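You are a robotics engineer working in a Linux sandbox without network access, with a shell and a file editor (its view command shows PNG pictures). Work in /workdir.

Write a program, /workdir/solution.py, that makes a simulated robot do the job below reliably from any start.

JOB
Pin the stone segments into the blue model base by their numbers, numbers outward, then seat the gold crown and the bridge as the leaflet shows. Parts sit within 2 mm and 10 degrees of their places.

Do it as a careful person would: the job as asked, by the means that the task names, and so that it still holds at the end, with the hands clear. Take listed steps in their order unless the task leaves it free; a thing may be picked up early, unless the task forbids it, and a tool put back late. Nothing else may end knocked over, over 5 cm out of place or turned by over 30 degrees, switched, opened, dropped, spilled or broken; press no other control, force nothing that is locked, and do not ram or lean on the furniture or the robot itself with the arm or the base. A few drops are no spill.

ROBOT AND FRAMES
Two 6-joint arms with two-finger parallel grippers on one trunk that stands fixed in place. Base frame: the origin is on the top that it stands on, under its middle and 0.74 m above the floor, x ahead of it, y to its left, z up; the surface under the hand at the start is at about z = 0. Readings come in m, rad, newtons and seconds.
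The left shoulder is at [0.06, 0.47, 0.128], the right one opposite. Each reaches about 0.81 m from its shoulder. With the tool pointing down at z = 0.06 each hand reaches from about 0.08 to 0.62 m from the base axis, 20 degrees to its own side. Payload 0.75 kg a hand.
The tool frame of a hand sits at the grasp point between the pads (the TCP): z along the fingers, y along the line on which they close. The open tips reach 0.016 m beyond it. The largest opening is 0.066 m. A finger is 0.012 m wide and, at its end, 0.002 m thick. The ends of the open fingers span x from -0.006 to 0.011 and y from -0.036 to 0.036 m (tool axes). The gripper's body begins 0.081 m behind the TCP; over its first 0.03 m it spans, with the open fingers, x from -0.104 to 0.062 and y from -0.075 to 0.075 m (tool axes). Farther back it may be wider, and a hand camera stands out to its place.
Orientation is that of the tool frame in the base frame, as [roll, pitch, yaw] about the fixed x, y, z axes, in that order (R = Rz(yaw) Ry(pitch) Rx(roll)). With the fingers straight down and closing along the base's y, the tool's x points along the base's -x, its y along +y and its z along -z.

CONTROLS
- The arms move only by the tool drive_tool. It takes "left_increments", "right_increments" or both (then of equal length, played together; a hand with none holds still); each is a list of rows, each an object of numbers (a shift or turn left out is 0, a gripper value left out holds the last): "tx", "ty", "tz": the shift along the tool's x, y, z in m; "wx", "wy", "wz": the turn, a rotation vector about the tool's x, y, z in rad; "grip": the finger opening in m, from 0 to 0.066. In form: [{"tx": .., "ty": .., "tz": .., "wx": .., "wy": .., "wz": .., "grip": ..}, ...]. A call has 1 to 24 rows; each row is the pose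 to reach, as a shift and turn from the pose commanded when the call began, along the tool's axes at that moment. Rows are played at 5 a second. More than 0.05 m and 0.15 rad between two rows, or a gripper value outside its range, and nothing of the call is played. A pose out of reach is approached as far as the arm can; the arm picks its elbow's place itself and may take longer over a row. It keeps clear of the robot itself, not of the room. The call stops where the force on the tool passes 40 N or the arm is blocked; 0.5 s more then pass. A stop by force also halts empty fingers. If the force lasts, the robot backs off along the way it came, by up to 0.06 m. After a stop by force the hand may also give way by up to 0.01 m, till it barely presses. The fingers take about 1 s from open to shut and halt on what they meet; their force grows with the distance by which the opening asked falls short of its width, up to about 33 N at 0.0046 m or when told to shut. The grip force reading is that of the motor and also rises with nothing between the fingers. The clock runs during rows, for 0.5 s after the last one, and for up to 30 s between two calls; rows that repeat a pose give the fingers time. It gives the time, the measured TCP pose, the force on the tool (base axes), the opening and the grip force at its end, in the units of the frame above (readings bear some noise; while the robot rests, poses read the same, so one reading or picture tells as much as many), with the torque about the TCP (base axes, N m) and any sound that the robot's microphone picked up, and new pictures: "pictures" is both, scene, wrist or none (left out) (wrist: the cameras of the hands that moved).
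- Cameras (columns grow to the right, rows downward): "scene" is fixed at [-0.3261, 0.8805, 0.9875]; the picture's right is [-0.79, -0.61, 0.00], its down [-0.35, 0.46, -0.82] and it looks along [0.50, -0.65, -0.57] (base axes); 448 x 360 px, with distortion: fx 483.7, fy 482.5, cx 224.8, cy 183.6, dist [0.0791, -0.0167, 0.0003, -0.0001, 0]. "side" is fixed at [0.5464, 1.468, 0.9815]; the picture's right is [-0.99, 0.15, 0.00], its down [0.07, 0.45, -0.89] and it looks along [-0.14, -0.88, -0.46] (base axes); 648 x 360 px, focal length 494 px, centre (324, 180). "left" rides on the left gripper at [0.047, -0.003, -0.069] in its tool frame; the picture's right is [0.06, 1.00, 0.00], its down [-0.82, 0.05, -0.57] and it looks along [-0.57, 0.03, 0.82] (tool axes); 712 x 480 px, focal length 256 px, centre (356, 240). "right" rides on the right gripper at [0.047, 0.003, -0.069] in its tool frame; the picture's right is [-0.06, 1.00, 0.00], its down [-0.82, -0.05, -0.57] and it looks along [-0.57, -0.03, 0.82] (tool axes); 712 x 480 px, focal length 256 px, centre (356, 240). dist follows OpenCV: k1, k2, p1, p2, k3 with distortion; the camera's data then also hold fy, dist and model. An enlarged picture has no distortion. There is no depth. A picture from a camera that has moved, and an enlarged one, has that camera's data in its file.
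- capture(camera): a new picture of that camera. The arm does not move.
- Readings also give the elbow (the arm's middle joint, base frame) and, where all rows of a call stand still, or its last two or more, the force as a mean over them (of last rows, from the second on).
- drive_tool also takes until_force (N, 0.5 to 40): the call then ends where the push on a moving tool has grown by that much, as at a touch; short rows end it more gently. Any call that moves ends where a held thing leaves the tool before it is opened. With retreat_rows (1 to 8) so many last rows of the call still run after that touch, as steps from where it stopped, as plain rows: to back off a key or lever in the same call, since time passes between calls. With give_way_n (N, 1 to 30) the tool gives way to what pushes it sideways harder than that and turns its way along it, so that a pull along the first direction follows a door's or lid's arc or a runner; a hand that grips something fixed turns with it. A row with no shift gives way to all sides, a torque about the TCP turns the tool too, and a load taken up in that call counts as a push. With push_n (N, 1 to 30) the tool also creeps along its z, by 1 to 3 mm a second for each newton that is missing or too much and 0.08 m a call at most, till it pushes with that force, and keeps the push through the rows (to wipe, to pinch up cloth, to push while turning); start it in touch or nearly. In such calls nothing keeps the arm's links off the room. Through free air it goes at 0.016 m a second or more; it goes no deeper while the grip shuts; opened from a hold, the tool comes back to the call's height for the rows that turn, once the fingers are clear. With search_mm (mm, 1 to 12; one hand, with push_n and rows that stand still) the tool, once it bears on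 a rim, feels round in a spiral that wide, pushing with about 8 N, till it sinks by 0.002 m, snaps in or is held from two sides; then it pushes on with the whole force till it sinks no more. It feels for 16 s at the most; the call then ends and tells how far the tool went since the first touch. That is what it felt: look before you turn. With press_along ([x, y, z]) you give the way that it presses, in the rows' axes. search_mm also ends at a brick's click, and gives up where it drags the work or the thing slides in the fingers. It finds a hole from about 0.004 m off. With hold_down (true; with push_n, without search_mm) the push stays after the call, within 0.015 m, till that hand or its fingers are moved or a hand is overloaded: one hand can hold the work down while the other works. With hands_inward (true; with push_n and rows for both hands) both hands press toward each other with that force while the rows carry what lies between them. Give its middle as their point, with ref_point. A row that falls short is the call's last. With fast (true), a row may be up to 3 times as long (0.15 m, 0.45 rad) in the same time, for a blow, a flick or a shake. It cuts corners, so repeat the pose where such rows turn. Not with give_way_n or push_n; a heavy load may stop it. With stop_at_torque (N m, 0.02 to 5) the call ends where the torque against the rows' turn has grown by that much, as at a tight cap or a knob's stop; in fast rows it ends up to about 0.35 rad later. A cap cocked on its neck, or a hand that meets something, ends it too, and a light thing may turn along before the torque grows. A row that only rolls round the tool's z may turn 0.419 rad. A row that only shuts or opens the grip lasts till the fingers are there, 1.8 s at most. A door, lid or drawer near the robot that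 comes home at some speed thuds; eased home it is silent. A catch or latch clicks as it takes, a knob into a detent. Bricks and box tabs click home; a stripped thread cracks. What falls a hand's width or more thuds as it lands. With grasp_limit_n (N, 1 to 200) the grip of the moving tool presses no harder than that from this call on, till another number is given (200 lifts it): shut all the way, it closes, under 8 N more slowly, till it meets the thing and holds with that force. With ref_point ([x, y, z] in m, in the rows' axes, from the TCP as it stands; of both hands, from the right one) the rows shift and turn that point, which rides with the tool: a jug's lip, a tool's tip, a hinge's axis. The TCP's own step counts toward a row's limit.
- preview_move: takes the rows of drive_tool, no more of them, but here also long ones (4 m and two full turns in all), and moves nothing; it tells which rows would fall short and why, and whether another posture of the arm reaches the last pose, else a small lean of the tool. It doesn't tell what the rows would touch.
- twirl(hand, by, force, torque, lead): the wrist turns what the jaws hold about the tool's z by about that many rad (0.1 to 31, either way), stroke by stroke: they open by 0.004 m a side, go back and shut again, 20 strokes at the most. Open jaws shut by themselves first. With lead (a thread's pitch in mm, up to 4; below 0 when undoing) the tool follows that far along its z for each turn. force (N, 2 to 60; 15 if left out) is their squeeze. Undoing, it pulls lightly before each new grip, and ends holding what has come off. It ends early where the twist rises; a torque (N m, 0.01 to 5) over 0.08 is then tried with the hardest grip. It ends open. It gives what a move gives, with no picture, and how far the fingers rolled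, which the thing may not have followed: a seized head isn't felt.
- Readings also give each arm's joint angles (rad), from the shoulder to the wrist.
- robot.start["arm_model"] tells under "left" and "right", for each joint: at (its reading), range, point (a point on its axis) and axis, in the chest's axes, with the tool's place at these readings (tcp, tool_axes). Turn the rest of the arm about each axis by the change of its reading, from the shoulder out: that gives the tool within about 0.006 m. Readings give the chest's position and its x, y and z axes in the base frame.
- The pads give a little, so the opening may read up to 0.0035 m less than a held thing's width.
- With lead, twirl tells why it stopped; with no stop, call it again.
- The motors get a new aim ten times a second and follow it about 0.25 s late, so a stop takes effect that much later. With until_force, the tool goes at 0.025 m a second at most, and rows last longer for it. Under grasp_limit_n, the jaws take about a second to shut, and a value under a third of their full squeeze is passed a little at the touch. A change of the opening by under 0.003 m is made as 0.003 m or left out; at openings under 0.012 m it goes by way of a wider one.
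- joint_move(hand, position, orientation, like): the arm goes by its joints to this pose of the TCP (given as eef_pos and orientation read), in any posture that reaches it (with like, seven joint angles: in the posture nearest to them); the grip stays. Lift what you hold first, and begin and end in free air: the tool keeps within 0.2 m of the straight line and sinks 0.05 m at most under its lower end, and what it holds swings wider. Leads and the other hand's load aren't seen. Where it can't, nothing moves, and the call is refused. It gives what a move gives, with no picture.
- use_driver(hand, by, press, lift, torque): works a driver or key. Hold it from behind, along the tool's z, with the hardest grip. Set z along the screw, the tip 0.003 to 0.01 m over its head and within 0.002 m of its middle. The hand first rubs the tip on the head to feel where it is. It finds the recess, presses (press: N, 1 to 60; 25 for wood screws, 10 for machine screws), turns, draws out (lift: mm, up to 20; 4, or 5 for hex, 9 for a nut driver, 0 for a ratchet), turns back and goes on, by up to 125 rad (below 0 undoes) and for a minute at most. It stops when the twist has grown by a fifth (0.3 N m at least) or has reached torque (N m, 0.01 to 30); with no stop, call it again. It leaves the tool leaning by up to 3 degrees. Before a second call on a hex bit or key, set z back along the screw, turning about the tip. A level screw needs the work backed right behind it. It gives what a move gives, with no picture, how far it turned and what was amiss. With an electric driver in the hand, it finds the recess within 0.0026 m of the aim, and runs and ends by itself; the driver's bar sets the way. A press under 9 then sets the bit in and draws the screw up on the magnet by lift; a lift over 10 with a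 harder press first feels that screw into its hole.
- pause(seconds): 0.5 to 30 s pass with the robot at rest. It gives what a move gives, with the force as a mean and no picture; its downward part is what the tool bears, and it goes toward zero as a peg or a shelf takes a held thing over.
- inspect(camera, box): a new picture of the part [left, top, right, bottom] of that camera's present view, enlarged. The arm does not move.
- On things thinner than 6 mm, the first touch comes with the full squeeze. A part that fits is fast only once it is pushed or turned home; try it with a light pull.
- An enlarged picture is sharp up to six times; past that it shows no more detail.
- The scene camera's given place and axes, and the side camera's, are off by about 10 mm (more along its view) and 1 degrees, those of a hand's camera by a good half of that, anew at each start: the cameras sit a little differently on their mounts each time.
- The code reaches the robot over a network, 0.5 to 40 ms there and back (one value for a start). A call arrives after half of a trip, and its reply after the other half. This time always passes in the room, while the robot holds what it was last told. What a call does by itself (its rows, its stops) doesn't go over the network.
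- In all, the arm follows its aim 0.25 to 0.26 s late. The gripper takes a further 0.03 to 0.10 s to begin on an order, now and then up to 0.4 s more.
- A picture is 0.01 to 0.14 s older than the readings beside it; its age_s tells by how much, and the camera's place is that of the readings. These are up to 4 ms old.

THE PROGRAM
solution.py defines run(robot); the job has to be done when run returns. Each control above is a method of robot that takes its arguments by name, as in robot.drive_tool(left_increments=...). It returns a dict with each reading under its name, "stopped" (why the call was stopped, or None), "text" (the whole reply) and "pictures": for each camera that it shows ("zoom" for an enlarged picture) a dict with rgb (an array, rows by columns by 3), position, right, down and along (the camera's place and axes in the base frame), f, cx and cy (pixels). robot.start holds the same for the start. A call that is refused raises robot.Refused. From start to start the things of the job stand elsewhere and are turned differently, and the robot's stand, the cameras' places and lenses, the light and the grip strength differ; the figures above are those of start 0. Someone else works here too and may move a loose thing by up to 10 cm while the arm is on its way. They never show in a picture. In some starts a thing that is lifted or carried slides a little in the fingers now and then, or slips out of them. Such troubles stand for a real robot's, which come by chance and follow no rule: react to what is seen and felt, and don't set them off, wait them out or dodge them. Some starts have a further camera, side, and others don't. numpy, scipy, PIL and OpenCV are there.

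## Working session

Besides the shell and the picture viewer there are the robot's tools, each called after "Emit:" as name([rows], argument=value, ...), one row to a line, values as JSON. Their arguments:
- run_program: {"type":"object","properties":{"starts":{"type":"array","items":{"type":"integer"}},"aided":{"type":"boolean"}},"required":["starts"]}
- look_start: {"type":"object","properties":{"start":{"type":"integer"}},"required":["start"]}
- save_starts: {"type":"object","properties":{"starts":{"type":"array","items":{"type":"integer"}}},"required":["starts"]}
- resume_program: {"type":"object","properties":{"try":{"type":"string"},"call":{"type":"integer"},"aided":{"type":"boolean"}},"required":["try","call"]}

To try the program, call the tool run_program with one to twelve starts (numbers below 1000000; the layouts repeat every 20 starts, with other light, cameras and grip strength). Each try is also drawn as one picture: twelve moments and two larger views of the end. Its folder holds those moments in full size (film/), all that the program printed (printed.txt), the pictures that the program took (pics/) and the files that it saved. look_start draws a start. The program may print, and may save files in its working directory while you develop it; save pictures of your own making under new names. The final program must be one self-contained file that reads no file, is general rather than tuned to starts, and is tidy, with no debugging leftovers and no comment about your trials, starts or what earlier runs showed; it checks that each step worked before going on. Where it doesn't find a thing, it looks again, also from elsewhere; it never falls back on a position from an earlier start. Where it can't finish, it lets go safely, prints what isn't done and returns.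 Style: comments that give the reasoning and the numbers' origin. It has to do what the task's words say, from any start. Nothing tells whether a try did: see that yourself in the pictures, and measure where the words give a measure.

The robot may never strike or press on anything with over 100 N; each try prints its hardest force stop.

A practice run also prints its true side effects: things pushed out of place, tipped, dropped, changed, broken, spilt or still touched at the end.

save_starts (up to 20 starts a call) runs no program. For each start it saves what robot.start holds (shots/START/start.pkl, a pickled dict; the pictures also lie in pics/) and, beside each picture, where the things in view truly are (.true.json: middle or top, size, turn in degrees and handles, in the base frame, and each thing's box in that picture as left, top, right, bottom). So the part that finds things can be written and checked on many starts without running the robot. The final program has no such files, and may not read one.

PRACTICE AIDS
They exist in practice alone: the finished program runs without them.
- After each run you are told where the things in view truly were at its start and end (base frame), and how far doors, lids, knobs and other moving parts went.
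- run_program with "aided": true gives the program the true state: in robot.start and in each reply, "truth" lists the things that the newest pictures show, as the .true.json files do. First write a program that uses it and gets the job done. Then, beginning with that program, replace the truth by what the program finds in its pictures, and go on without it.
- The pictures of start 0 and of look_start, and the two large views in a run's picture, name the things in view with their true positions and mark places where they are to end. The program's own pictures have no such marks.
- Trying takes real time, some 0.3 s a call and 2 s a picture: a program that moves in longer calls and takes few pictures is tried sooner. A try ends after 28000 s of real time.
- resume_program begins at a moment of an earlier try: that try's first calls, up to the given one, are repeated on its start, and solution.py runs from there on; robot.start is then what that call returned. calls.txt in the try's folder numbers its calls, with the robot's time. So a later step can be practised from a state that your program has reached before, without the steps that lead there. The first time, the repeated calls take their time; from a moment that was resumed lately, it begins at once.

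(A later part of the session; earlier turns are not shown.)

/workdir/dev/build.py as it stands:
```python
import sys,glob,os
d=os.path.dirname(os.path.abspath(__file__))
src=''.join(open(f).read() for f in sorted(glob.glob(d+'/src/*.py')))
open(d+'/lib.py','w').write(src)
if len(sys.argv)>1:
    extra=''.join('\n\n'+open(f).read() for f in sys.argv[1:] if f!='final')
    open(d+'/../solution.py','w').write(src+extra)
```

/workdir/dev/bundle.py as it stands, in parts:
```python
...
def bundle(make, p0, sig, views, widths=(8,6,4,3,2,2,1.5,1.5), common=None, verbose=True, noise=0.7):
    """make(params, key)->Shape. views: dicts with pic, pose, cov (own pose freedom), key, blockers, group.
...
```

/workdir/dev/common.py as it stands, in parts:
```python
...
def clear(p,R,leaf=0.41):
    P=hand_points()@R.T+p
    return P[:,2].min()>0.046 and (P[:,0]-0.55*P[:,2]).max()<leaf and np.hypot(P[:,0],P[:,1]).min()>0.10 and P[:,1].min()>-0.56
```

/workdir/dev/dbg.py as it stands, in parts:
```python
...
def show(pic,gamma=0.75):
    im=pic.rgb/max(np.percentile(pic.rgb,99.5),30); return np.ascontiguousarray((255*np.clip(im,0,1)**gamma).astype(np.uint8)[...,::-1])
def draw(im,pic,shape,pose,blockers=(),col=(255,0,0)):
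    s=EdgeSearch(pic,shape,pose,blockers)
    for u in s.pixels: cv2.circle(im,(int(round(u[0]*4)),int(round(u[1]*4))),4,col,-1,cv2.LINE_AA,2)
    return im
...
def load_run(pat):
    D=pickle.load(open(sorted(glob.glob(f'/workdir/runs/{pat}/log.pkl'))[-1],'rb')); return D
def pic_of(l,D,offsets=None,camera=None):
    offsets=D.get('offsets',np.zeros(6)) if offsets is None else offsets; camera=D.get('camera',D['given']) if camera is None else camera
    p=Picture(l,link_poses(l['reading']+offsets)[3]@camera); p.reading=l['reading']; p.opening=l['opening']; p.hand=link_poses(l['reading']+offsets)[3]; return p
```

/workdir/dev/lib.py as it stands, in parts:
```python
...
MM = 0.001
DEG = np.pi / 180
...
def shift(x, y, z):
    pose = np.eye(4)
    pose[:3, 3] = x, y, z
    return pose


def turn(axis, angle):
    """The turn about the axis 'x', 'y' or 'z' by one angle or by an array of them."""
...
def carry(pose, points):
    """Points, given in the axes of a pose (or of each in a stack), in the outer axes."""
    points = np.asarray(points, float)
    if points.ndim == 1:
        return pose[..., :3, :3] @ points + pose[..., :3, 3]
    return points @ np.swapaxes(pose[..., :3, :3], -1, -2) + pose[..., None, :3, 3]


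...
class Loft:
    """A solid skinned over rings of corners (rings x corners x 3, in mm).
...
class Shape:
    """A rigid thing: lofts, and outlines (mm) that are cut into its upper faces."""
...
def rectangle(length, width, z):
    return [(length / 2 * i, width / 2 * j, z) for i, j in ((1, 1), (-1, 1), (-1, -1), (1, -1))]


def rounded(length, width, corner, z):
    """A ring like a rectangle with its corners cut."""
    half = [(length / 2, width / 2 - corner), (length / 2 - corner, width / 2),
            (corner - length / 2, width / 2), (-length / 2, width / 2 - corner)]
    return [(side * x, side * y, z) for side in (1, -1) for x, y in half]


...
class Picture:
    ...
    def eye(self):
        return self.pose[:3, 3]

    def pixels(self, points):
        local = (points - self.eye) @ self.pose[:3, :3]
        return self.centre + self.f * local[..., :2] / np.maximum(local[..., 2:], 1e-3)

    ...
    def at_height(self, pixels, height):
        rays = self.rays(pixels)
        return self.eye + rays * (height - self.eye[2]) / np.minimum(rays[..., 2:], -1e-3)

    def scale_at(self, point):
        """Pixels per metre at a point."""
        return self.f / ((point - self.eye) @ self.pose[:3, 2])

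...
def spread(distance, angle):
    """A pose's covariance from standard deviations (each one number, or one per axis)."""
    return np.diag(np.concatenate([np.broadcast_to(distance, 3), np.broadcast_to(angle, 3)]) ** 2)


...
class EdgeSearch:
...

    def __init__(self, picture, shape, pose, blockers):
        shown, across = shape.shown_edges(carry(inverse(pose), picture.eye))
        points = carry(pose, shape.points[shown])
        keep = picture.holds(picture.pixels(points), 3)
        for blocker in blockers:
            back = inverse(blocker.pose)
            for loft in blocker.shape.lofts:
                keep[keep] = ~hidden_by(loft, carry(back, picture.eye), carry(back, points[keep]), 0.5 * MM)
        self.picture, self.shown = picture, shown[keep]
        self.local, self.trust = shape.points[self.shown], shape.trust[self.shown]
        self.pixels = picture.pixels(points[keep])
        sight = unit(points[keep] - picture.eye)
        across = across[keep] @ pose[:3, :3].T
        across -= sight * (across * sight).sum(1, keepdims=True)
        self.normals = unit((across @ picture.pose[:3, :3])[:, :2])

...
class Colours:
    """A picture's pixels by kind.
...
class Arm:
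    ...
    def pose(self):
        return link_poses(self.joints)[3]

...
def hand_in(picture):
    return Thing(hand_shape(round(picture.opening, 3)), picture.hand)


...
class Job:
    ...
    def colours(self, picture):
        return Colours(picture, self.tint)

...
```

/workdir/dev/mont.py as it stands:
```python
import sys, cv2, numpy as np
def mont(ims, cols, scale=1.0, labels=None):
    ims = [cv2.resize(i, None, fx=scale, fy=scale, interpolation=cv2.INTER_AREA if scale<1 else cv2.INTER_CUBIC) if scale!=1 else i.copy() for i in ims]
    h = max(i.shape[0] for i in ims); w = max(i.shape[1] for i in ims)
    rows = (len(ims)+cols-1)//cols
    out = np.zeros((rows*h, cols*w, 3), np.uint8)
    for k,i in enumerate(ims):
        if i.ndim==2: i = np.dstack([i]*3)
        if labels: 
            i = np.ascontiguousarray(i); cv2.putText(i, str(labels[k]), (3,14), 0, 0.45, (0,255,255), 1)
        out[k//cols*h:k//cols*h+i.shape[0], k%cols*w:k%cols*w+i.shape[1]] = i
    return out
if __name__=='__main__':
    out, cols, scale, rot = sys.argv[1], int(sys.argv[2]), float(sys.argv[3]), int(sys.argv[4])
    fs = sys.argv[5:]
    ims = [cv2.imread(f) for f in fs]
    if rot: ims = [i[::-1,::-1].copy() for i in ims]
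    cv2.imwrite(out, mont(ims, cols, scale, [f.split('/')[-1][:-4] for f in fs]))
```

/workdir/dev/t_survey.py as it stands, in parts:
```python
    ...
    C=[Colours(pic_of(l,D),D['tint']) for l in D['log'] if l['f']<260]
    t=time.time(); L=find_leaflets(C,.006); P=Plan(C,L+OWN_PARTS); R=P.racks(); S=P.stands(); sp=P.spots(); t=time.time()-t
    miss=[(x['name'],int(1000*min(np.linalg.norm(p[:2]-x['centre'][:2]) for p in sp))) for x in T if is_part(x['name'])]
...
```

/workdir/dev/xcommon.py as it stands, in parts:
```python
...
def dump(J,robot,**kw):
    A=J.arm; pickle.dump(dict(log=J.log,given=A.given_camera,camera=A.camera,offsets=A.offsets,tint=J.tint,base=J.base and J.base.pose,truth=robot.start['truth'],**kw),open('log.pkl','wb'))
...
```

```bash
cd /workdir/dev && sed -i "s/P=Plan(C,L+OWN_PARTS);/P=Plan(C,L+OWN_PARTS+[Thing(BASE,D['base'])]);/" t_survey.py && python3 t_survey.py '016*' && cat ../runs/016_start14/calls.txt | tr '\n' ';'; python3 - <<'E'
from dbg import *
D=load_run('016_start14'); print(D['offsets']/DEG,[(l['kind'],np.round(l['reading'],2).tolist()) for l in D['log'][-6:]])
E
```

```text
14 t 0.9 wall -0.575 racks 2 stands 1 spots 11 [5, 3, 3, 7, 4, 6, 6, 1] base err [3.691 4.573]
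18 t 0.9 wall -0.579 racks 2 stands 1 spots 11 [2, 3, 4, 1, 3, 5, 15, 1, 8] base err [-2.223 -2.427]
1 2.2 s drive_tool;2 2.2 s capture;3 4.0 s drive_tool;4 4.0 s inspect;5 5.5 s drive_tool;6 5.6 s inspect;7 7.0 s drive_tool;8 9.6 s drive_tool;9 9.6 s inspect;10 13.2 s drive_tool;11 13.3 s inspect;12 16.8 s drive_tool;13 16.9 s inspect;14 22.6 s drive_tool;15 24.5 s drive_tool;16 24.5 s inspect;17 28.2 s drive_tool;18 28.2 s inspect;19 32.0 s drive_tool;20 32.1 s capture;21 34.6 s drive_tool;22 34.7 s capture;23 37.0 s drive_tool;24 37.1 s capture;25 39.0 s drive_tool;26 39.1 s capture;27 41.2 s drive_tool;28 41.3 s capture;29 44.1 s drive_tool;30 44.1 s inspect;31 47.6 s drive_tool;32 47.6 s inspect;33 50.9 s drive_tool;34 50.9 s inspect;[ 0.107 -0.032 -0.433  1.5   -1.028  2.923] [('survey', [1.09, 0.79, 0.37, -0.13, 1.97, 1.0]), ('survey', [1.2, 0.27, 1.27, 0.11, 1.68, 1.16]), ('survey', [0.95, -0.17, 1.92, 0.3, 1.64, 0.88]), ('close', [1.22, -0.08, 2.36, 0.12, 0.98, 0.8]), ('close', [1.97, 0.2, 2.2, -0.62, 1.46, 2.12]), ('close', [2.24, -0.15, 2.68, -1.1, 1.05, 1.9])]
```

View /tmp/m.png

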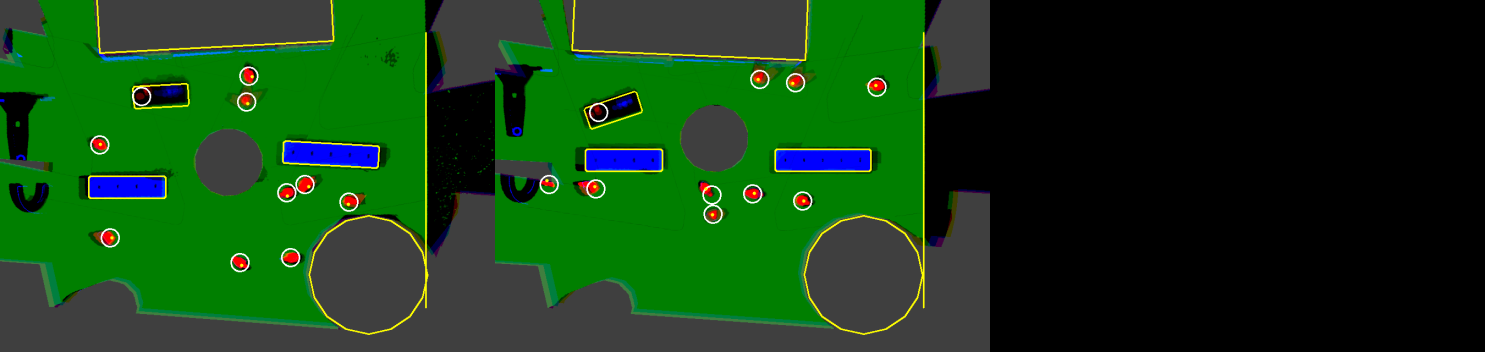

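```bash
cd /workdir/dev
cat > cl.py <<'E'
from dbg import *
RUNS=['015_start2','015_start14','016_start18']
def closeups(name,runs=RUNS):
    out=[]
    for r in runs:
        D=load_run(r)
        for l in D['log']:
            if l.get('name')==name:
                p=pic_of(l,D); p.run=r; p.truth=l['truth']; p.tint=D['tint']; out.append(p)
    return out
def upright(p,im):
    """turn picture so that world up is up"""
    u=p.pose[:3,:3].T@np.array([0,0,1.]); 
    return np.ascontiguousarray(im[::-1,::-1]) if u[1]>0 else im
if __name__=='__main__':
    import sys
    ims=[]
    for n in sys.argv[3:]:
        for p in closeups(n): ims.append(upright(p,show(p))[:,116:596])
    cv2.imwrite('/tmp/m.png',mont(ims,int(sys.argv[1]),float(sys.argv[2])))
    print(len(ims))
E
python3 cl.py 5 0.62 "three-tooth segment"
```

```text
15
```

View /tmp/m.png

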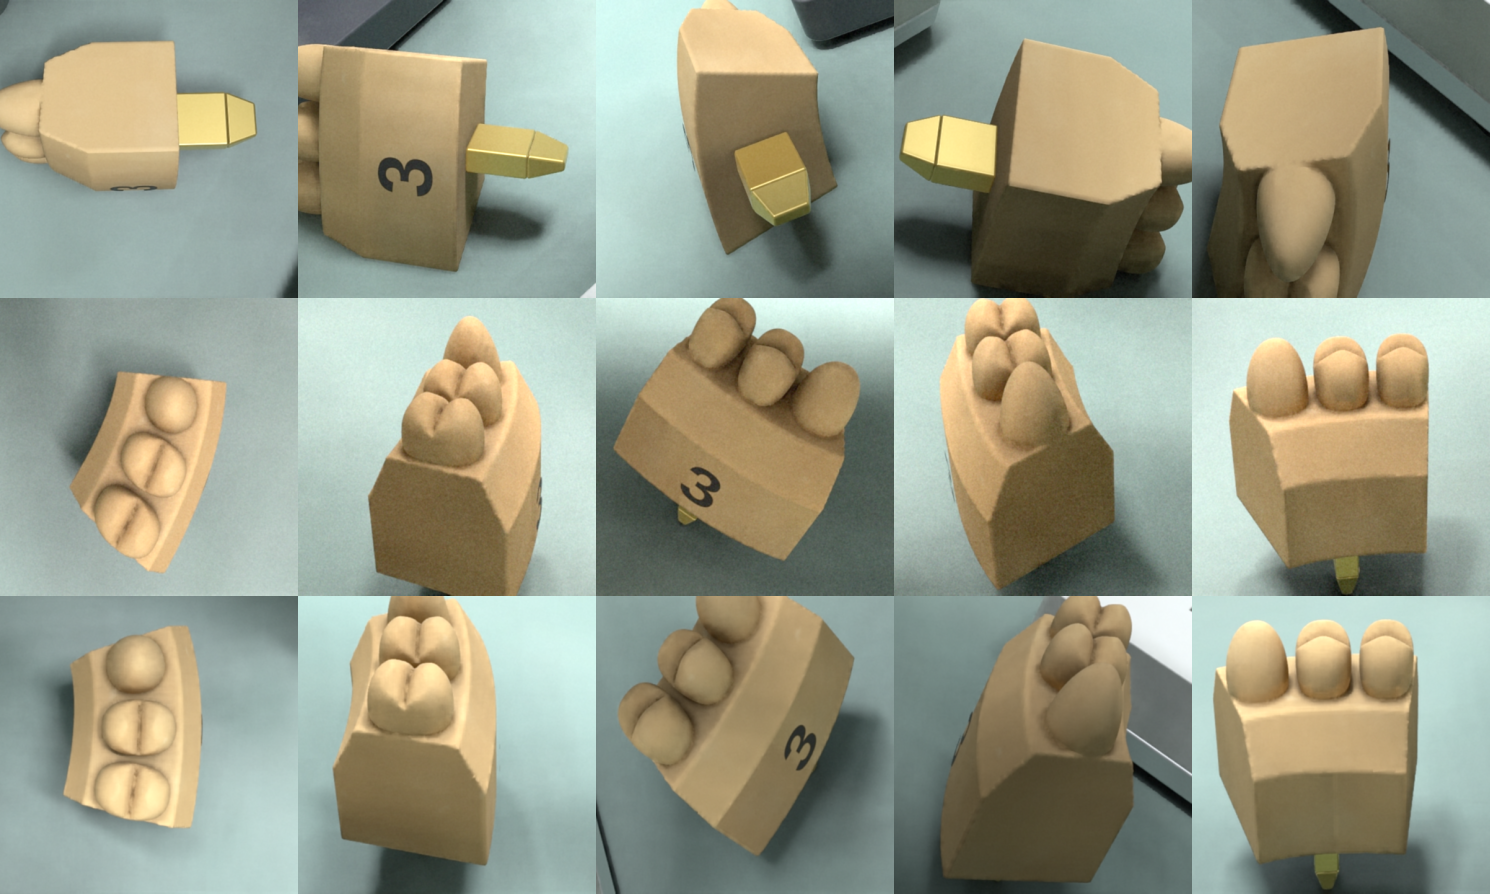

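```bash
cd /workdir/dev && python3 cl.py 8 0.42 "left incisor segment" "right incisor segment" "canine segment" && cp /tmp/m.png /tmp/m1.png && python3 cl.py 9 0.38 "molar segment" "crown die" "premolar die" "gap segment" "bridge die"
```

```text
42
54
```

View /tmp/m1.png

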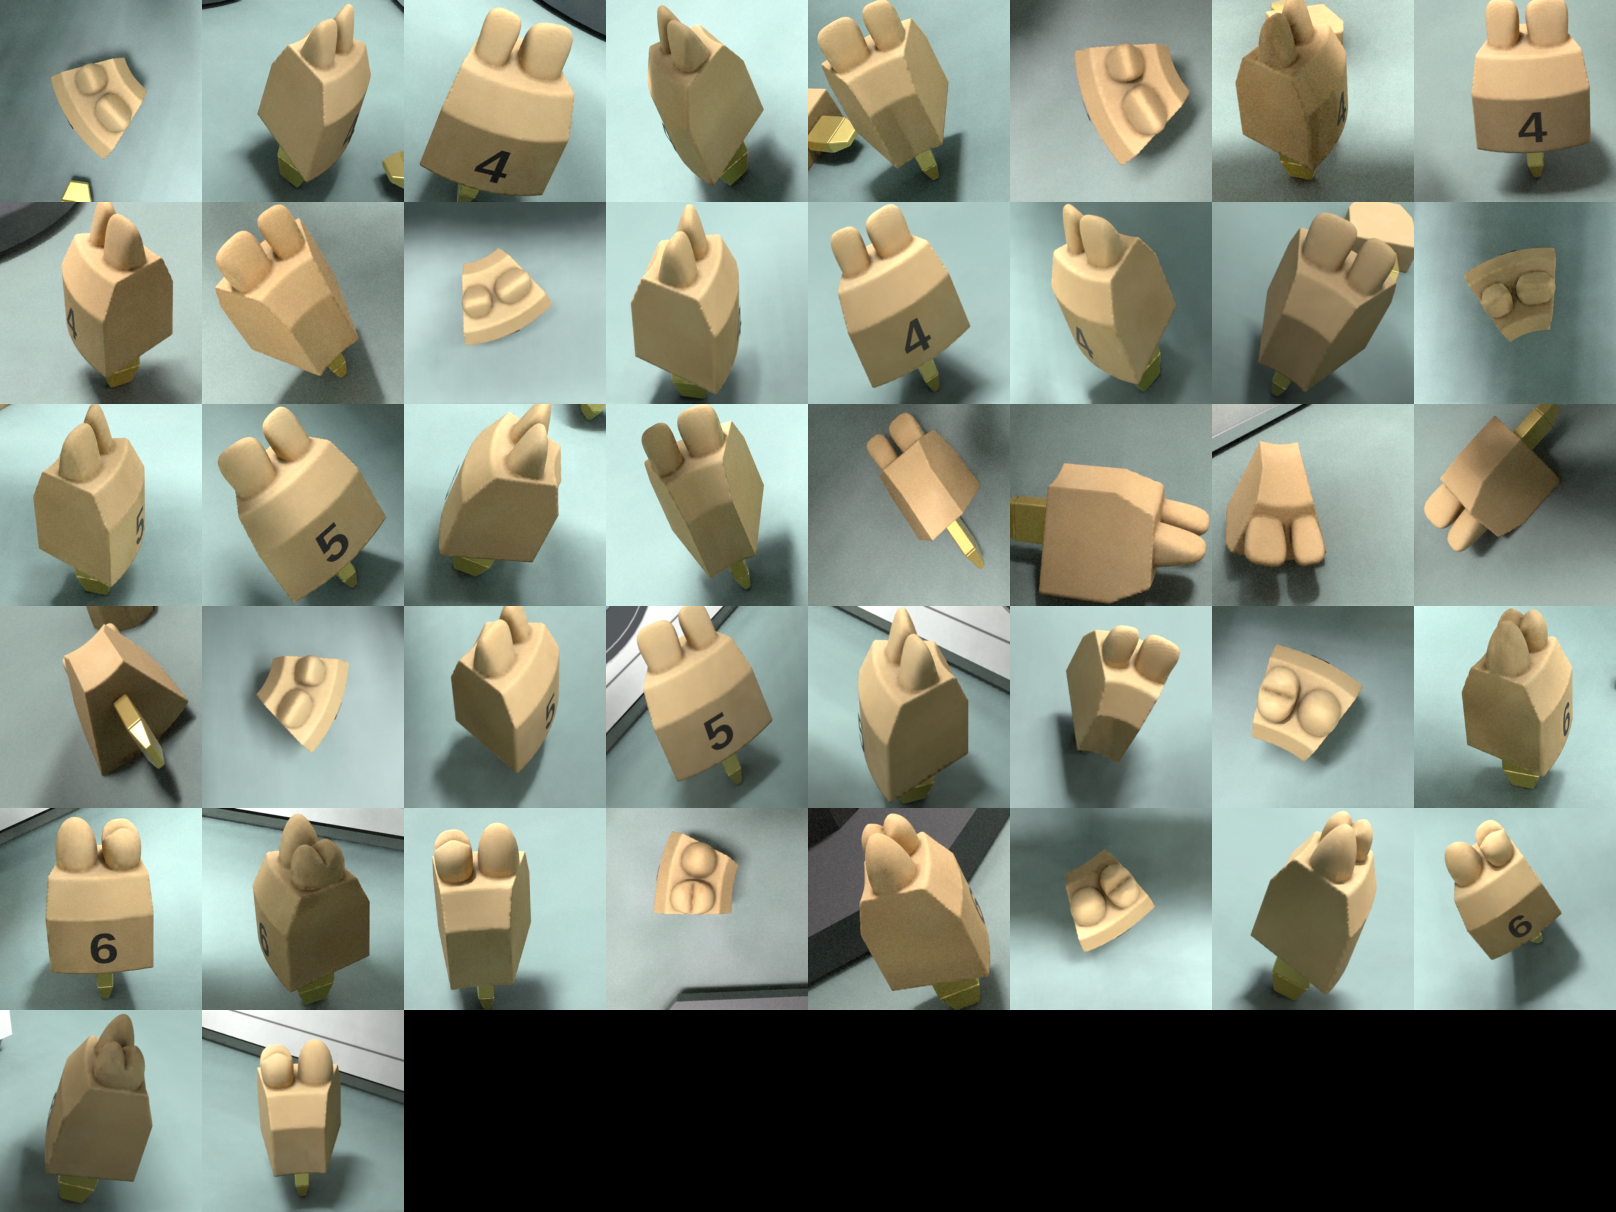

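View /tmp/m.png

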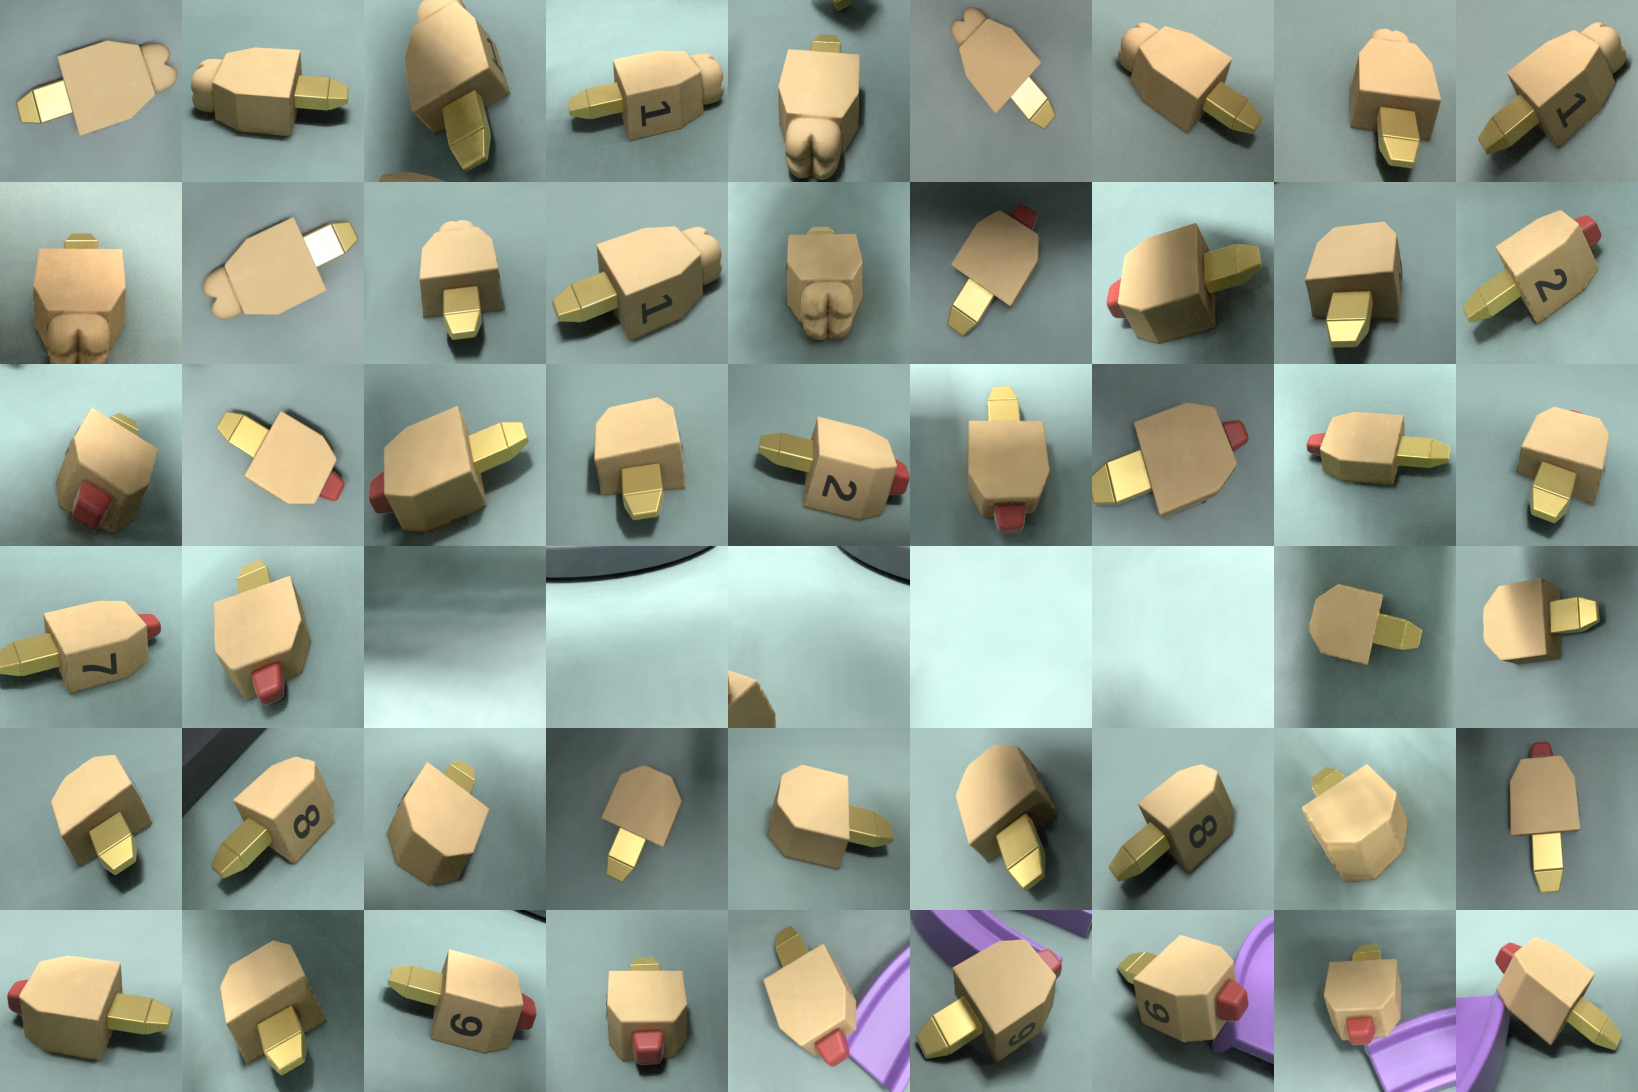

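```bash
cd /workdir/dev && python3 - <<'E'
from cl import *
ims=[]
for n,idx in (("gap segment",[0,5]),("gold crown",range(10)),("porcelain bridge",range(10)),("crown stand",range(6)),("die rack",[1,2])):
    c=closeups(n); print(n,len(c))
    for i in idx:
        if i<len(c): ims.append(upright(c[i],show(c[i]))[:,76:636])
cv2.imwrite('/tmp/m.png',mont(ims,6,0.5))
E
```

```text
gap segment 10
gold crown 10
porcelain bridge 5
crown stand 3
die rack 6
```

View /tmp/m.png

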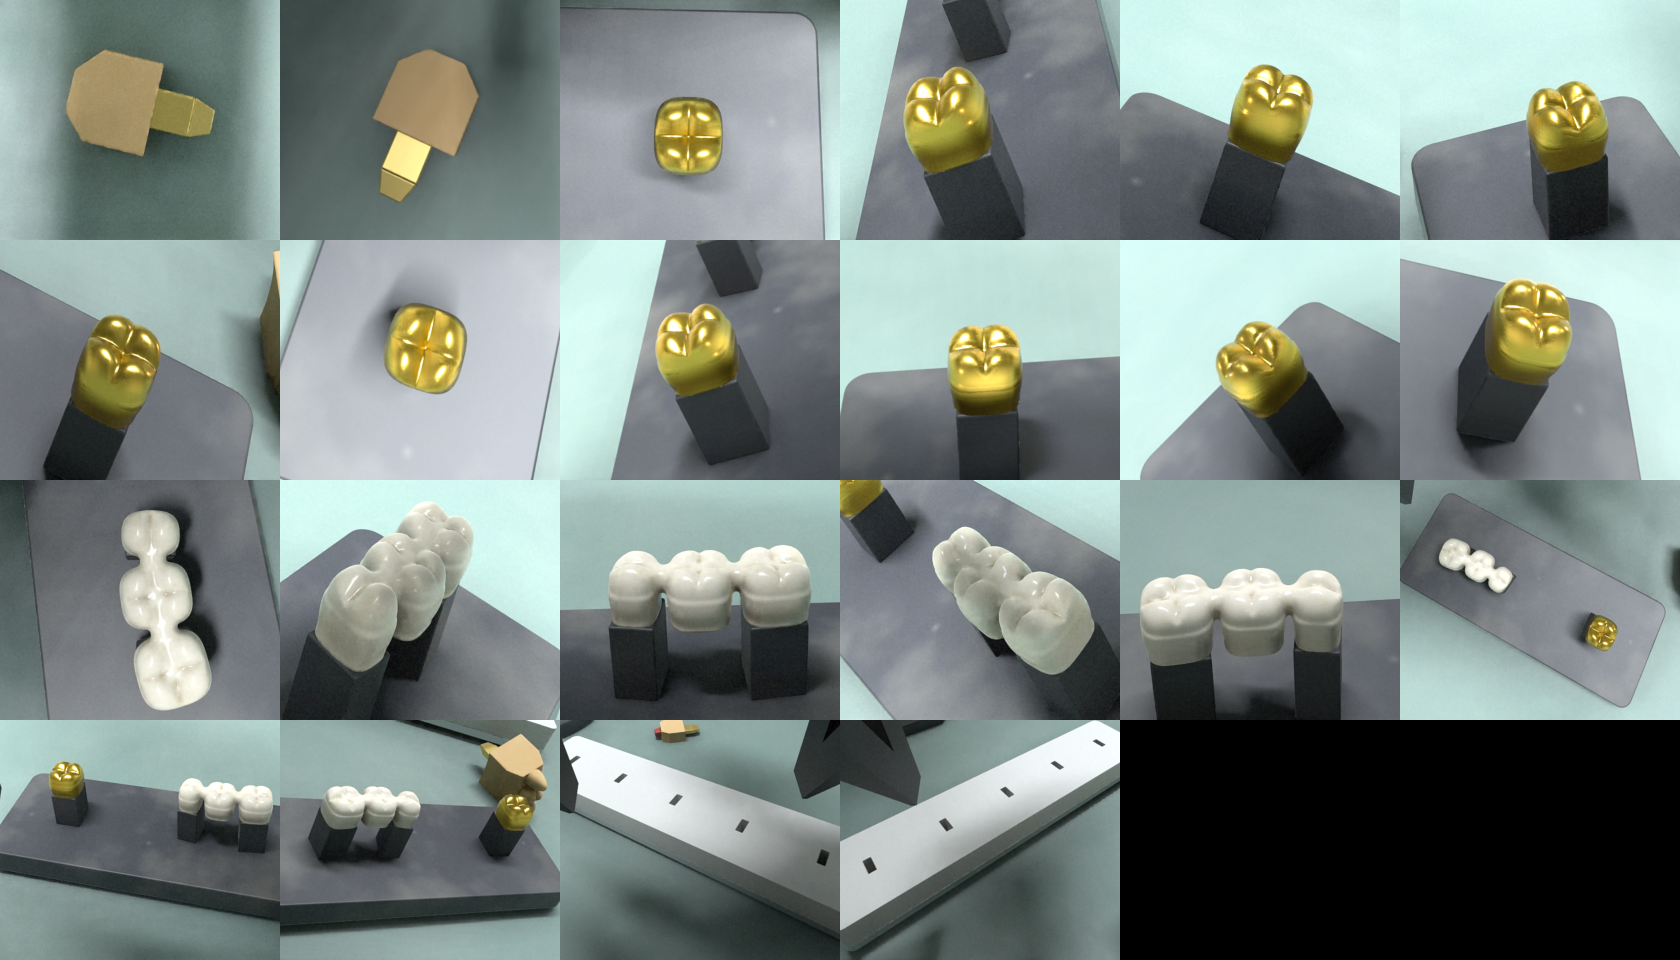

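```bash
cd /workdir/dev && cat > src/d_parts.py <<'E'


# ---------------------------------------------------------------------------
# The parts (mm and degrees), fitted to close pictures of each from several sides
# ---------------------------------------------------------------------------

# Half of the stone's cross-section, as (y, z), with teeth and under the bridge's middle.
PROFILE = [(8.0, 0.0), (8.0, 9.5), (5.0, 15.0)]
GAP_PROFILE = [(8.0, 0.0), (8.0, 8.5), (4.5, 12.7), (0.3, 14.0)]
# The pin's sections: thickness, width and z.
PIN = [(3.0, 7.0, 0.0), (3.0, 7.0, -7.5), (1.2, 4.0, -12.0)]
# Kinds of tooth: half length, half width, height, how square each side view is, and the plan.
TEETH = {"molar": (4.1, 4.6, 7.0, 5.0, 4.0, 2.6), "premolar": (3.2, 4.0, 7.3, 3.0, 4.0, 2.2),
         "canine": (3.3, 3.5, 9.0, 2.5, 2.0, 2.0), "central": (3.5, 3.0, 9.0, 5.0, 1.6, 2.0),
         "lateral": (2.7, 2.7, 8.5, 5.0, 1.6, 2.0)}
# The stumps' sections: length, width and z.
STUMPS = {"large": [(5.5, 6.5, 15.0), (4.5, 5.5, 19.0)], "small": [(4.0, 5.5, 15.0), (3.0, 4.5, 19.0)]}
# Each segment's two cut faces (x, y and turn), and what stands on it (kind, x, y and turn).
CUTS = {1: ((-4.2, 0.0, 1.0), (4.2, 0.0, -2.0)), 2: ((-5.0, -0.1, 4.0), (5.0, -0.1, -4.0)),
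        3: ((-10.5, -1.3, 14.0), (10.5, -1.3, -14.0)), 4: ((-7.0, -1.3, 21.0), (7.0, -1.3, -21.0)),
        5: ((-7.0, -1.3, 21.0), (7.0, -1.3, -21.0)), 6: ((-7.0, -0.7, 12.0), (7.0, -0.7, -12.0)),
        7: ((-3.6, 0.0, 4.0), (3.6, 0.0, -4.0)), 8: ((-4.8, 0.0, 4.0), (4.8, 0.0, -4.0)),
        9: ((-4.8, 0.0, 3.0), (4.8, 0.0, -3.0))}
TOPS = {1: [("molar", 0.0, 0.0, 0.0)], 2: [("large", 0.0, 0.0, 0.0)],
        3: [("premolar", 7.0, -0.6, -9.0), ("premolar", 0.0, 0.0, 0.0), ("canine", -7.0, -0.6, 9.0)],
        4: [("lateral", 4.0, -0.4, -12.0), ("central", -3.2, -0.3, 10.0)],
        5: [("central", 3.2, -0.3, -10.0), ("lateral", -4.0, -0.4, 12.0)],
        6: [("canine", 3.5, -0.2, -6.0), ("premolar", -3.5, -0.2, 6.0)],
        7: [("small", 0.0, 0.0, 0.0)], 8: [], 9: [("large", 0.0, 0.0, 0.0)]}


def placed(rings, x, y, angle):
    return carry(shift(x, y, 0) @ turn("z", angle * DEG), np.reshape(rings, (-1, 3))).reshape(np.shape(rings))


def oval(length, width, squareness, z):
    angles = (np.arange(16) + 0.5) * np.pi / 8
    ring = np.column_stack([np.cos(angles), np.sin(angles)])
    ring /= (abs(ring) ** squareness).sum(1, keepdims=True) ** (1 / squareness)
    return np.column_stack([ring * (length, width), np.full(16, z)])


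def stone_body(profile, cuts):
    """The cross-section, swept in an arc from one cut face through the pin's axis to the other."""
    ring = [(0, y, z) for y, z in profile] + [(0, -y, z) for y, z in reversed(profile)]
    arc = np.polyfit((-1, 0, 1), (cuts[0], (0, 0, 0), cuts[1]), 2)
    return Loft([placed(ring, *np.polyval(arc, along)) for along in np.linspace(-1, 1, 5)], "stone")


def top_piece(kind, x, y, angle):
    if kind in STUMPS:
        return Loft(placed([rounded(length, width, 0.5, z) for length, width, z in STUMPS[kind]], x, y, angle),
                    "red", crease=60 * DEG, trust=0.7)
    length, width, height, square_x, square_y, plan = TEETH[kind]
    rings = [oval(length * np.sqrt(1 - (0.98 * share) ** square_x), width * np.sqrt(1 - (0.98 * share) ** square_y),
                  plan, PROFILE[2][1] + share * height) for share in (0, 0.3, 0.55, 0.75, 0.9, 1)]
    return Loft(placed(rings, x, y, angle), "stone", crease=np.pi, trust=0.4, spacing=1.2)


def segment_shape(number):
    return Shape([stone_body(GAP_PROFILE if number == 8 else PROFILE, CUTS[number]),
                  Loft([rectangle(*section) for section in PIN], "brass", crease=15 * DEG)] +
                 [top_piece(*top) for top in TOPS[number]])


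SEGMENTS = {number: segment_shape(number) for number in CUTS}
E
cat > src/k_recognition.py <<'E'


# ---------------------------------------------------------------------------
# Telling which part lies how
# ---------------------------------------------------------------------------

PAINTS = ("stone", "brass", "red")


def resting(shape, down):
    """The pose in which a shape rests on the level z = 0, with a way in its own axes downward."""
    pose = np.eye(4)
    pose[:3, :3] = Rotation.align_vectors([(0, 0, -1)], [down])[0].as_matrix()
    middle = carry(pose, shape.middle)
    return shift(-middle[0], -middle[1], -carry(pose, shape.corners)[:, 2].min()) @ pose


def rests(number):
    """The ways in which a segment rests: on its pin's tip, on a cut face, on its outer or inner face."""
    left, right = (cut[2] * DEG for cut in CUTS[number])
    downs = [(0, 0, -1), (-np.cos(left), -np.sin(left), 0), (np.cos(right), np.sin(right), 0), (0, 1, 0), (0, -1, 0)]
    return [resting(SEGMENTS[number], down) for down in downs]


def paint_odds(colours):
    """For each paint, how much likelier (logarithm) each pixel is that paint than the surroundings."""
    red, blue = colours.red, colours.blueness
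    warm = np.clip((red - blue - 0.25) / 0.2, 0, 1)
    crimson = np.clip((red + blue - 0.25) / 0.25, 0, 1) * warm
    yellow = np.clip((-blue - 1.45 * red) / 0.3, 0, 1) * warm
    # Brass may mirror the lamps, and then it is white.
    glare = (colours.bright > 1.1 * colours.level) & ~colours.table
    odds = {"stone": warm * (1 - crimson) * (1 - 0.5 * yellow), "red": crimson * 1.5 + 0.2 * warm,
            "brass": np.maximum(warm * (1 - crimson) * (0.6 + 0.6 * yellow), 0.55 * glare)}
    return np.dstack([(2 * odds[paint] - 1) * colours.free for paint in PAINTS]).astype(np.float32)


def painted(shape, pixels, depths, size):
    """Masks of where each paint shows, from each loft's corners in a picture and their distance."""
    labels = np.zeros(size[::-1], np.uint8)
    for index in np.argsort(depths)[::-1]:
        outline = cv2.convexHull((pixels[index] * 8).astype(np.int32))
        cv2.fillConvexPoly(labels, outline, 1 + PAINTS.index(shape.lofts[index].paint), shift=3)
    return np.eye(len(PAINTS) + 1, dtype=np.float32)[labels, 1:]


def likely_poses(colours, shape, poses, reach):
    """Slides each pose by up to `reach` over its level, to where the picture's colours suit it best.

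    Returns the poses and their scores, in square millimetres that suit.
    """
    picture = colours.picture
    middles = carry(poses, shape.middle)
    shrink = 1.5 / (MM * picture.scale_at(middles.mean(0)))
    half, slack = int(1.5 * shape.radius / MM) + 2, int(1.5 * reach / MM) + 1
    odds = cv2.resize(paint_odds(colours), None, fx=shrink, fy=shrink, interpolation=cv2.INTER_AREA)
    centres = picture.pixels(middles)
    corners = [(picture.pixels(carry(poses, loft.outer_corners)) - centres[:, None]) * shrink + half for loft in shape.lofts]
    depths = [np.linalg.norm(carry(poses, loft.corners.mean(0)) - picture.eye, axis=1) for loft in shape.lofts]
    poses, scores = poses.copy(), np.zeros(len(poses))
    for i, centre in enumerate(centres):
        masks = painted(shape, [c[i] for c in corners], [d[i] for d in depths], (2 * half + 1,) * 2)
        slide = np.array([[1, 0, half + slack], [0, 1, half + slack]]) - np.c_[np.zeros((2, 2)), (centre + 0.5) * shrink - 0.5]
        window = cv2.warpAffine(odds, slide, (2 * (half + slack) + 1,) * 2)
        _, scores[i], _, place = cv2.minMaxLoc(cv2.matchTemplate(window, masks, cv2.TM_CCORR))
        poses[i, :3, 3] += picture.at_height(centre + (np.array(place) - slack) / shrink, middles[i, 2]) - middles[i]
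    return poses, scores / 1.5 ** 2
E
python3 build.py; cat > t_init.py <<'E'
from cl import *
NAMES={1:'molar segment',2:'crown die',3:'three-tooth segment',4:'left incisor segment',5:'right incisor segment',6:'canine segment',7:'premolar die',8:'gap segment',9:'bridge die'}
if __name__=='__main__':
  out={}; ims=[]
  for n,name in NAMES.items():
    C=closeups(name); S=SEGMENTS[n]
    for r in RUNS:
        ps=[p for p in C if p.run==r]
        if len(ps)<3 or (n,r) in((7,'016_start18'),): continue
        c=np.array(ps[0].truth['centre']); t=time.time()
        poses=np.array([shift(c[0],c[1],0)@turn('z',a*DEG)@R for R in rests(n) for a in range(0,360,10)])
        tot=0; acc=[]
        for p in ps:
            P,sc=likely_poses(Colours(p,p.tint),S,poses,0.005); tot=tot+sc; acc.append(P)
        i=np.argsort(-tot)
        best=poses[i[0]].copy(); best[:3,3]=np.mean([P[i[0],:3,3] for P in acc],0)
        print(n,r,len(ps),'t %.1f'%(time.time()-t),[(k//36,k%36*10,int(tot[k])) for k in i[:5].tolist()],ps[0].truth['yaw'],ps[0].truth['tilt'])
        out[n,r]=[(k//36,k%36*10,np.r_[np.c_[poses[k,:3,:3],np.mean([P[k,:3,3] for P in acc],0)],[[0,0,0,1]]]) for k in i[:30].tolist()]
  pickle.dump(out,open('init.pkl','wb'))
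E
python3 t_init.py
```

```text
1 015_start2 5 t 2.2 [(1, 80, 1815), (2, 260, 1803), (2, 270, 1662), (1, 70, 1639), (1, 90, 1604)] 171.0 90
1 015_start14 5 t 2.1 [(2, 60, 1635), (1, 240, 1597), (1, 230, 1567), (2, 50, 1514), (2, 70, 1417)] -35.0 90
1 016_start18 4 t 1.7 [(1, 260, 1287), (2, 80, 1257), (2, 90, 1219), (1, 270, 1161), (1, 250, 1129)] -8.0 90
2 015_start2 5 t 2.1 [(1, 310, 1661), (1, 300, 1617), (2, 130, 1600), (2, 140, 1560), (4, 220, 1460)] 41.0 90
2 016_start18 5 t 2.0 [(1, 80, 1657), (2, 260, 1604), (1, 70, 1584), (2, 270, 1564), (4, 350, 1457)] 171.0 90
3 015_start2 5 t 2.4 [(2, 40, 2331), (2, 50, 2136), (2, 30, 2096), (1, 190, 2017), (1, 180, 1904)] -63.0 90
3 015_start14 5 t 2.4 [(0, 40, 2387), (0, 30, 2240), (0, 50, 2220), (0, 220, 2146), (0, 210, 2122)] -142.0 1
3 016_start18 5 t 2.3 [(0, 30, 2474), (0, 20, 2420), (0, 200, 2256), (0, 210, 2228), (0, 40, 2223)] -155.0 1
4 015_start2 5 t 2.2 [(0, 120, 2039), (0, 130, 2020), (0, 140, 1900), (0, 110, 1891), (0, 260, 1818)] -55.0 0
4 015_start14 5 t 2.3 [(0, 150, 1940), (0, 160, 1879), (0, 140, 1833), (0, 170, 1758), (0, 270, 1745)] -28.0 0
4 016_start18 5 t 2.3 [(0, 290, 2043), (0, 280, 1955), (0, 300, 1935), (0, 50, 1824), (0, 170, 1819)] 109.0 0
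5 015_start2 5 t 2.2 [(0, 0, 1954), (0, 10, 1941), (0, 350, 1810), (0, 20, 1787), (0, 130, 1707)] -175.0 0
5 015_start14 5 t 2.1 [(3, 50, 1860), (3, 40, 1776), (2, 160, 1717), (1, 300, 1666), (2, 150, 1656)] -134.0 90
5 016_start18 5 t 2.1 [(0, 60, 1914), (0, 50, 1883), (0, 70, 1781), (0, 40, 1742), (0, 180, 1687)] -124.0 0
6 015_start2 5 t 2.1 [(0, 30, 1829), (0, 40, 1767), (0, 20, 1740), (0, 220, 1643), (0, 230, 1642)] -146.0 0
6 016_start18 5 t 2.1 [(0, 300, 1842), (0, 310, 1799), (0, 290, 1695), (0, 320, 1646), (0, 120, 1632)] 125.0 0
7 015_start2 5 t 1.8 [(2, 150, 1468), (1, 320, 1445), (1, 330, 1441), (2, 160, 1361), (2, 140, 1241)] 60.0 90
8 015_start2 5 t 1.6 [(1, 340, 1423), (2, 170, 1411), (1, 350, 1410), (2, 180, 1334), (2, 160, 1296)] 79.0 90
8 016_start18 5 t 1.6 [(2, 70, 1458), (1, 240, 1453), (1, 250, 1439), (2, 80, 1355), (2, 60, 1344)] -22.0 90
9 015_start2 5 t 1.8 [(1, 70, 1661), (2, 250, 1579), (2, 260, 1562), (1, 60, 1489), (1, 80, 1412)] 164.0 90
9 016_start18 5 t 1.8 [(2, 60, 1336), (1, 230, 1331), (1, 240, 1300), (2, 50, 1270), (2, 70, 1246)] 77.0 63
```

```bash
cd /workdir/dev && cat > t_fitparts.py <<'E'
from bundle import *
from cl import closeups,RUNS,upright
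from t_init import NAMES
import lib,sys,copy,os
TABLES=['PROFILE','GAP_PROFILE','PIN','TEETH','STUMPS','CUTS','TOPS']
def walk(o,path):
    if isinstance(o,float): yield path
    elif isinstance(o,dict):
        for k in o: yield from walk(o[k],path+(k,))
    elif isinstance(o,(list,tuple)):
        for k in range(len(o)): yield from walk(o[k],path+(k,))
def lists(o): return {k:lists(v) for k,v in o.items()} if isinstance(o,dict) else [lists(v) for v in o] if isinstance(o,(list,tuple)) else o
for t in TABLES: setattr(lib,t,lists(getattr(lib,t)))
PATHS=[p for t in TABLES for p in walk(getattr(lib,t),(t,))]
def get(p):
    o=getattr(lib,p[0])
    for k in p[1:]: o=o[k]
    return o
def put(p,v):
    o=getattr(lib,p[0])
    for k in p[1:-1]: o=o[k]
    o[p[-1]]=float(v)
def sigma(p):
    if p in(('PROFILE',0,1),('GAP_PROFILE',0,1),('PIN',0,2),('GAP_PROFILE',3,0)): return 0
    if p[0]=='CUTS' and p[-1]==2: return 4
    if p[0]=='TOPS' and p[-1]==3: return 4
    if p[0]=='TEETH' and p[-1]>2: return 0.8
    return 0.8
def uses(n,p):
    if p[0] in('CUTS','TOPS'): return p[1]==n
    if p[0] in('TEETH','STUMPS'): return any(t[0]==p[1] for t in lib.TOPS[n])
    if p[0]=='PROFILE': return True
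    if p[0]=='GAP_PROFILE': return n==8
    return True
cache={}
def make(p,n):
    key=(n,)+tuple(v for v,q in zip(p,PATHS) if uses(n,q))
    if key not in cache:
        if len(cache)>300: cache.clear()
        for v,q in zip(p,PATHS): put(q,v)
        cache[key]=segment_shape(n)
    return cache[key]
if __name__=='__main__':
    init=pickle.load(open('init.pkl','rb')); views=[]; common={}
    prev=pickle.load(open('partposes.pkl','rb')) if os.path.exists('partposes.pkl') else {}
    for (n,r),H in init.items():
        ps=[p for p in closeups(NAMES[n]) if p.run==r]; y=ps[0].truth['yaw']*DEG
        if n in(1,2,7,8,9): H=[h for h in H if h[2][:2,1]@(np.cos(y),np.sin(y))>0.5]
        if (n,r)==(9,'016_start18'): continue
        for i,p in enumerate(ps):
            views.append(dict(pic=p,pose=prev.get((n,r),H[0][2]),cov=spread(0.35*MM,0.15*DEG),key=n,group=(n,r),blockers=[hand_in(p)]))
        common[n,r]=spread(2*MM,5*DEG)
    p0=[get(q) for q in PATHS]; sig=[sigma(q) for q in PATHS]
    t=time.time()
    p,sd=bundle(make,p0,sig,views,widths=eval(sys.argv[1]),common=common,noise=1.0); print('t',time.time()-t)
    for v,q in zip(p,PATHS): put(q,round(v,2))
    for t in TABLES: print(t,'=',getattr(lib,t))
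    pickle.dump({v['group']:v['pose'] for v in views},open('partposes.pkl','wb'))
    pickle.dump([(v['key'],v['group'][1],v['pose']) for v in views],open('viewposes.pkl','wb'))
    ims=[]
    for v in views[::3]:
        ims.append(upright(v['pic'],draw(show(v['pic']),v['pic'],make(p,v['key']),v['pose'],v['blockers']))[:,116:596])
    cv2.imwrite('/tmp/m.png',mont(ims,7,0.48))
E
rm -f partposes.pkl; python3 t_fitparts.py "(14,12,9,7,5,4,3,3,2.5,2,2)"
```

```text
match [0.99 0.99 0.98 0.99 0.96 0.99 0.96 0.98 0.98 0.93 0.98 0.98 0.93 0.94 0.93 0.89 0.98 0.85 0.9  0.94 0.84 0.98 0.84 0.9  0.97 0.93 0.99 0.88 0.85 1.   0.96 0.89 0.95 0.97 1.   0.98 0.94 0.93 0.96
 1.   0.94 0.95 0.85 0.97 1.   0.88 0.99 0.96 0.96 1.   0.92 0.99 0.93 0.95 0.85 0.94 0.93 0.95 0.95 0.95 0.89 0.93 0.98 0.96 0.99 0.96 0.96 0.93 0.99 1.   0.96 0.98 0.92 0.97 0.96 0.95 0.99 0.88
 0.96 0.9  0.9  0.97 0.86 0.87 1.   0.98 0.99 0.97 0.96 1.   0.95 0.98 0.97 0.92 0.95 0.86 0.98 0.88 0.93]
t 43.89693593978882
PROFILE = [[8.09, 0.0], [8.11, 11.03], [5.36, 16.93]]
GAP_PROFILE = [[8.1, 0.0], [8.1, 11.15], [3.61, 15.37], [0.3, 15.4]]
PIN = [[2.63, 6.89, 0.0], [2.82, 6.88, -7.03], [1.21, 4.1, -11.09]]
TEETH = {'molar': [4.51, 5.13, 6.71, 5.82, 4.78, 3.51], 'premolar': [3.1, 4.32, 6.85, 4.71, 4.48, 2.57], 'canine': [3.44, 3.7, 8.11, 2.85, 1.42, 2.25], 'central': [3.66, 3.11, 7.92, 7.98, 0.93, 2.86], 'lateral': [2.82, 3.1, 7.93, 7.45, 0.9, 2.82]}
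STUMPS = {'large': [[5.68, 6.78, 15.54], [3.93, 4.71, 20.46]], 'small': [[4.12, 6.06, 15.16], [2.78, 3.76, 20.42]]}
CUTS = {1: [[-4.37, -0.04, 2.37], [4.45, -0.02, -1.35]], 2: [[-4.69, -0.1, 5.1], [4.86, -0.14, -4.28]], 3: [[-10.06, -1.47, 20.12], [10.28, -1.03, -11.15]], 4: [[-6.96, -1.22, 20.71], [6.98, -1.19, -20.43]], 5: [[-6.96, -1.25, 20.92], [7.02, -1.18, -20.12]], 6: [[-6.81, -0.73, 10.41], [6.8, -0.74, -15.56]], 7: [[-3.3, -0.13, 3.54], [3.42, -0.08, -3.55]], 8: [[-4.37, -0.09, 3.23], [4.44, -0.17, -5.0]], 9: [[-4.8, -0.05, 1.5], [4.87, -0.08, -2.91]]}
TOPS = {1: [['molar', -0.06, 0.04, -0.87]], 2: [['large', 0.06, 0.06, -0.33]], 3: [['premolar', 7.36, -0.55, -7.64], ['premolar', 0.43, -0.09, -0.93], ['canine', -6.87, -0.72, 10.59]], 4: [['lateral', 4.22, -0.44, -11.89], ['central', -3.36, -0.3, 9.92]], 5: [['central', 3.39, -0.3, -9.32], ['lateral', -4.18, -0.49, 11.9]], 6: [['canine', 3.55, -0.16, -6.01], ['premolar', -3.77, -0.28, 5.95]], 7: [['small', -0.03, -0.01, -0.04]], 8: [], 9: [['large', 0.01, 0.02, 0.38]]}
```

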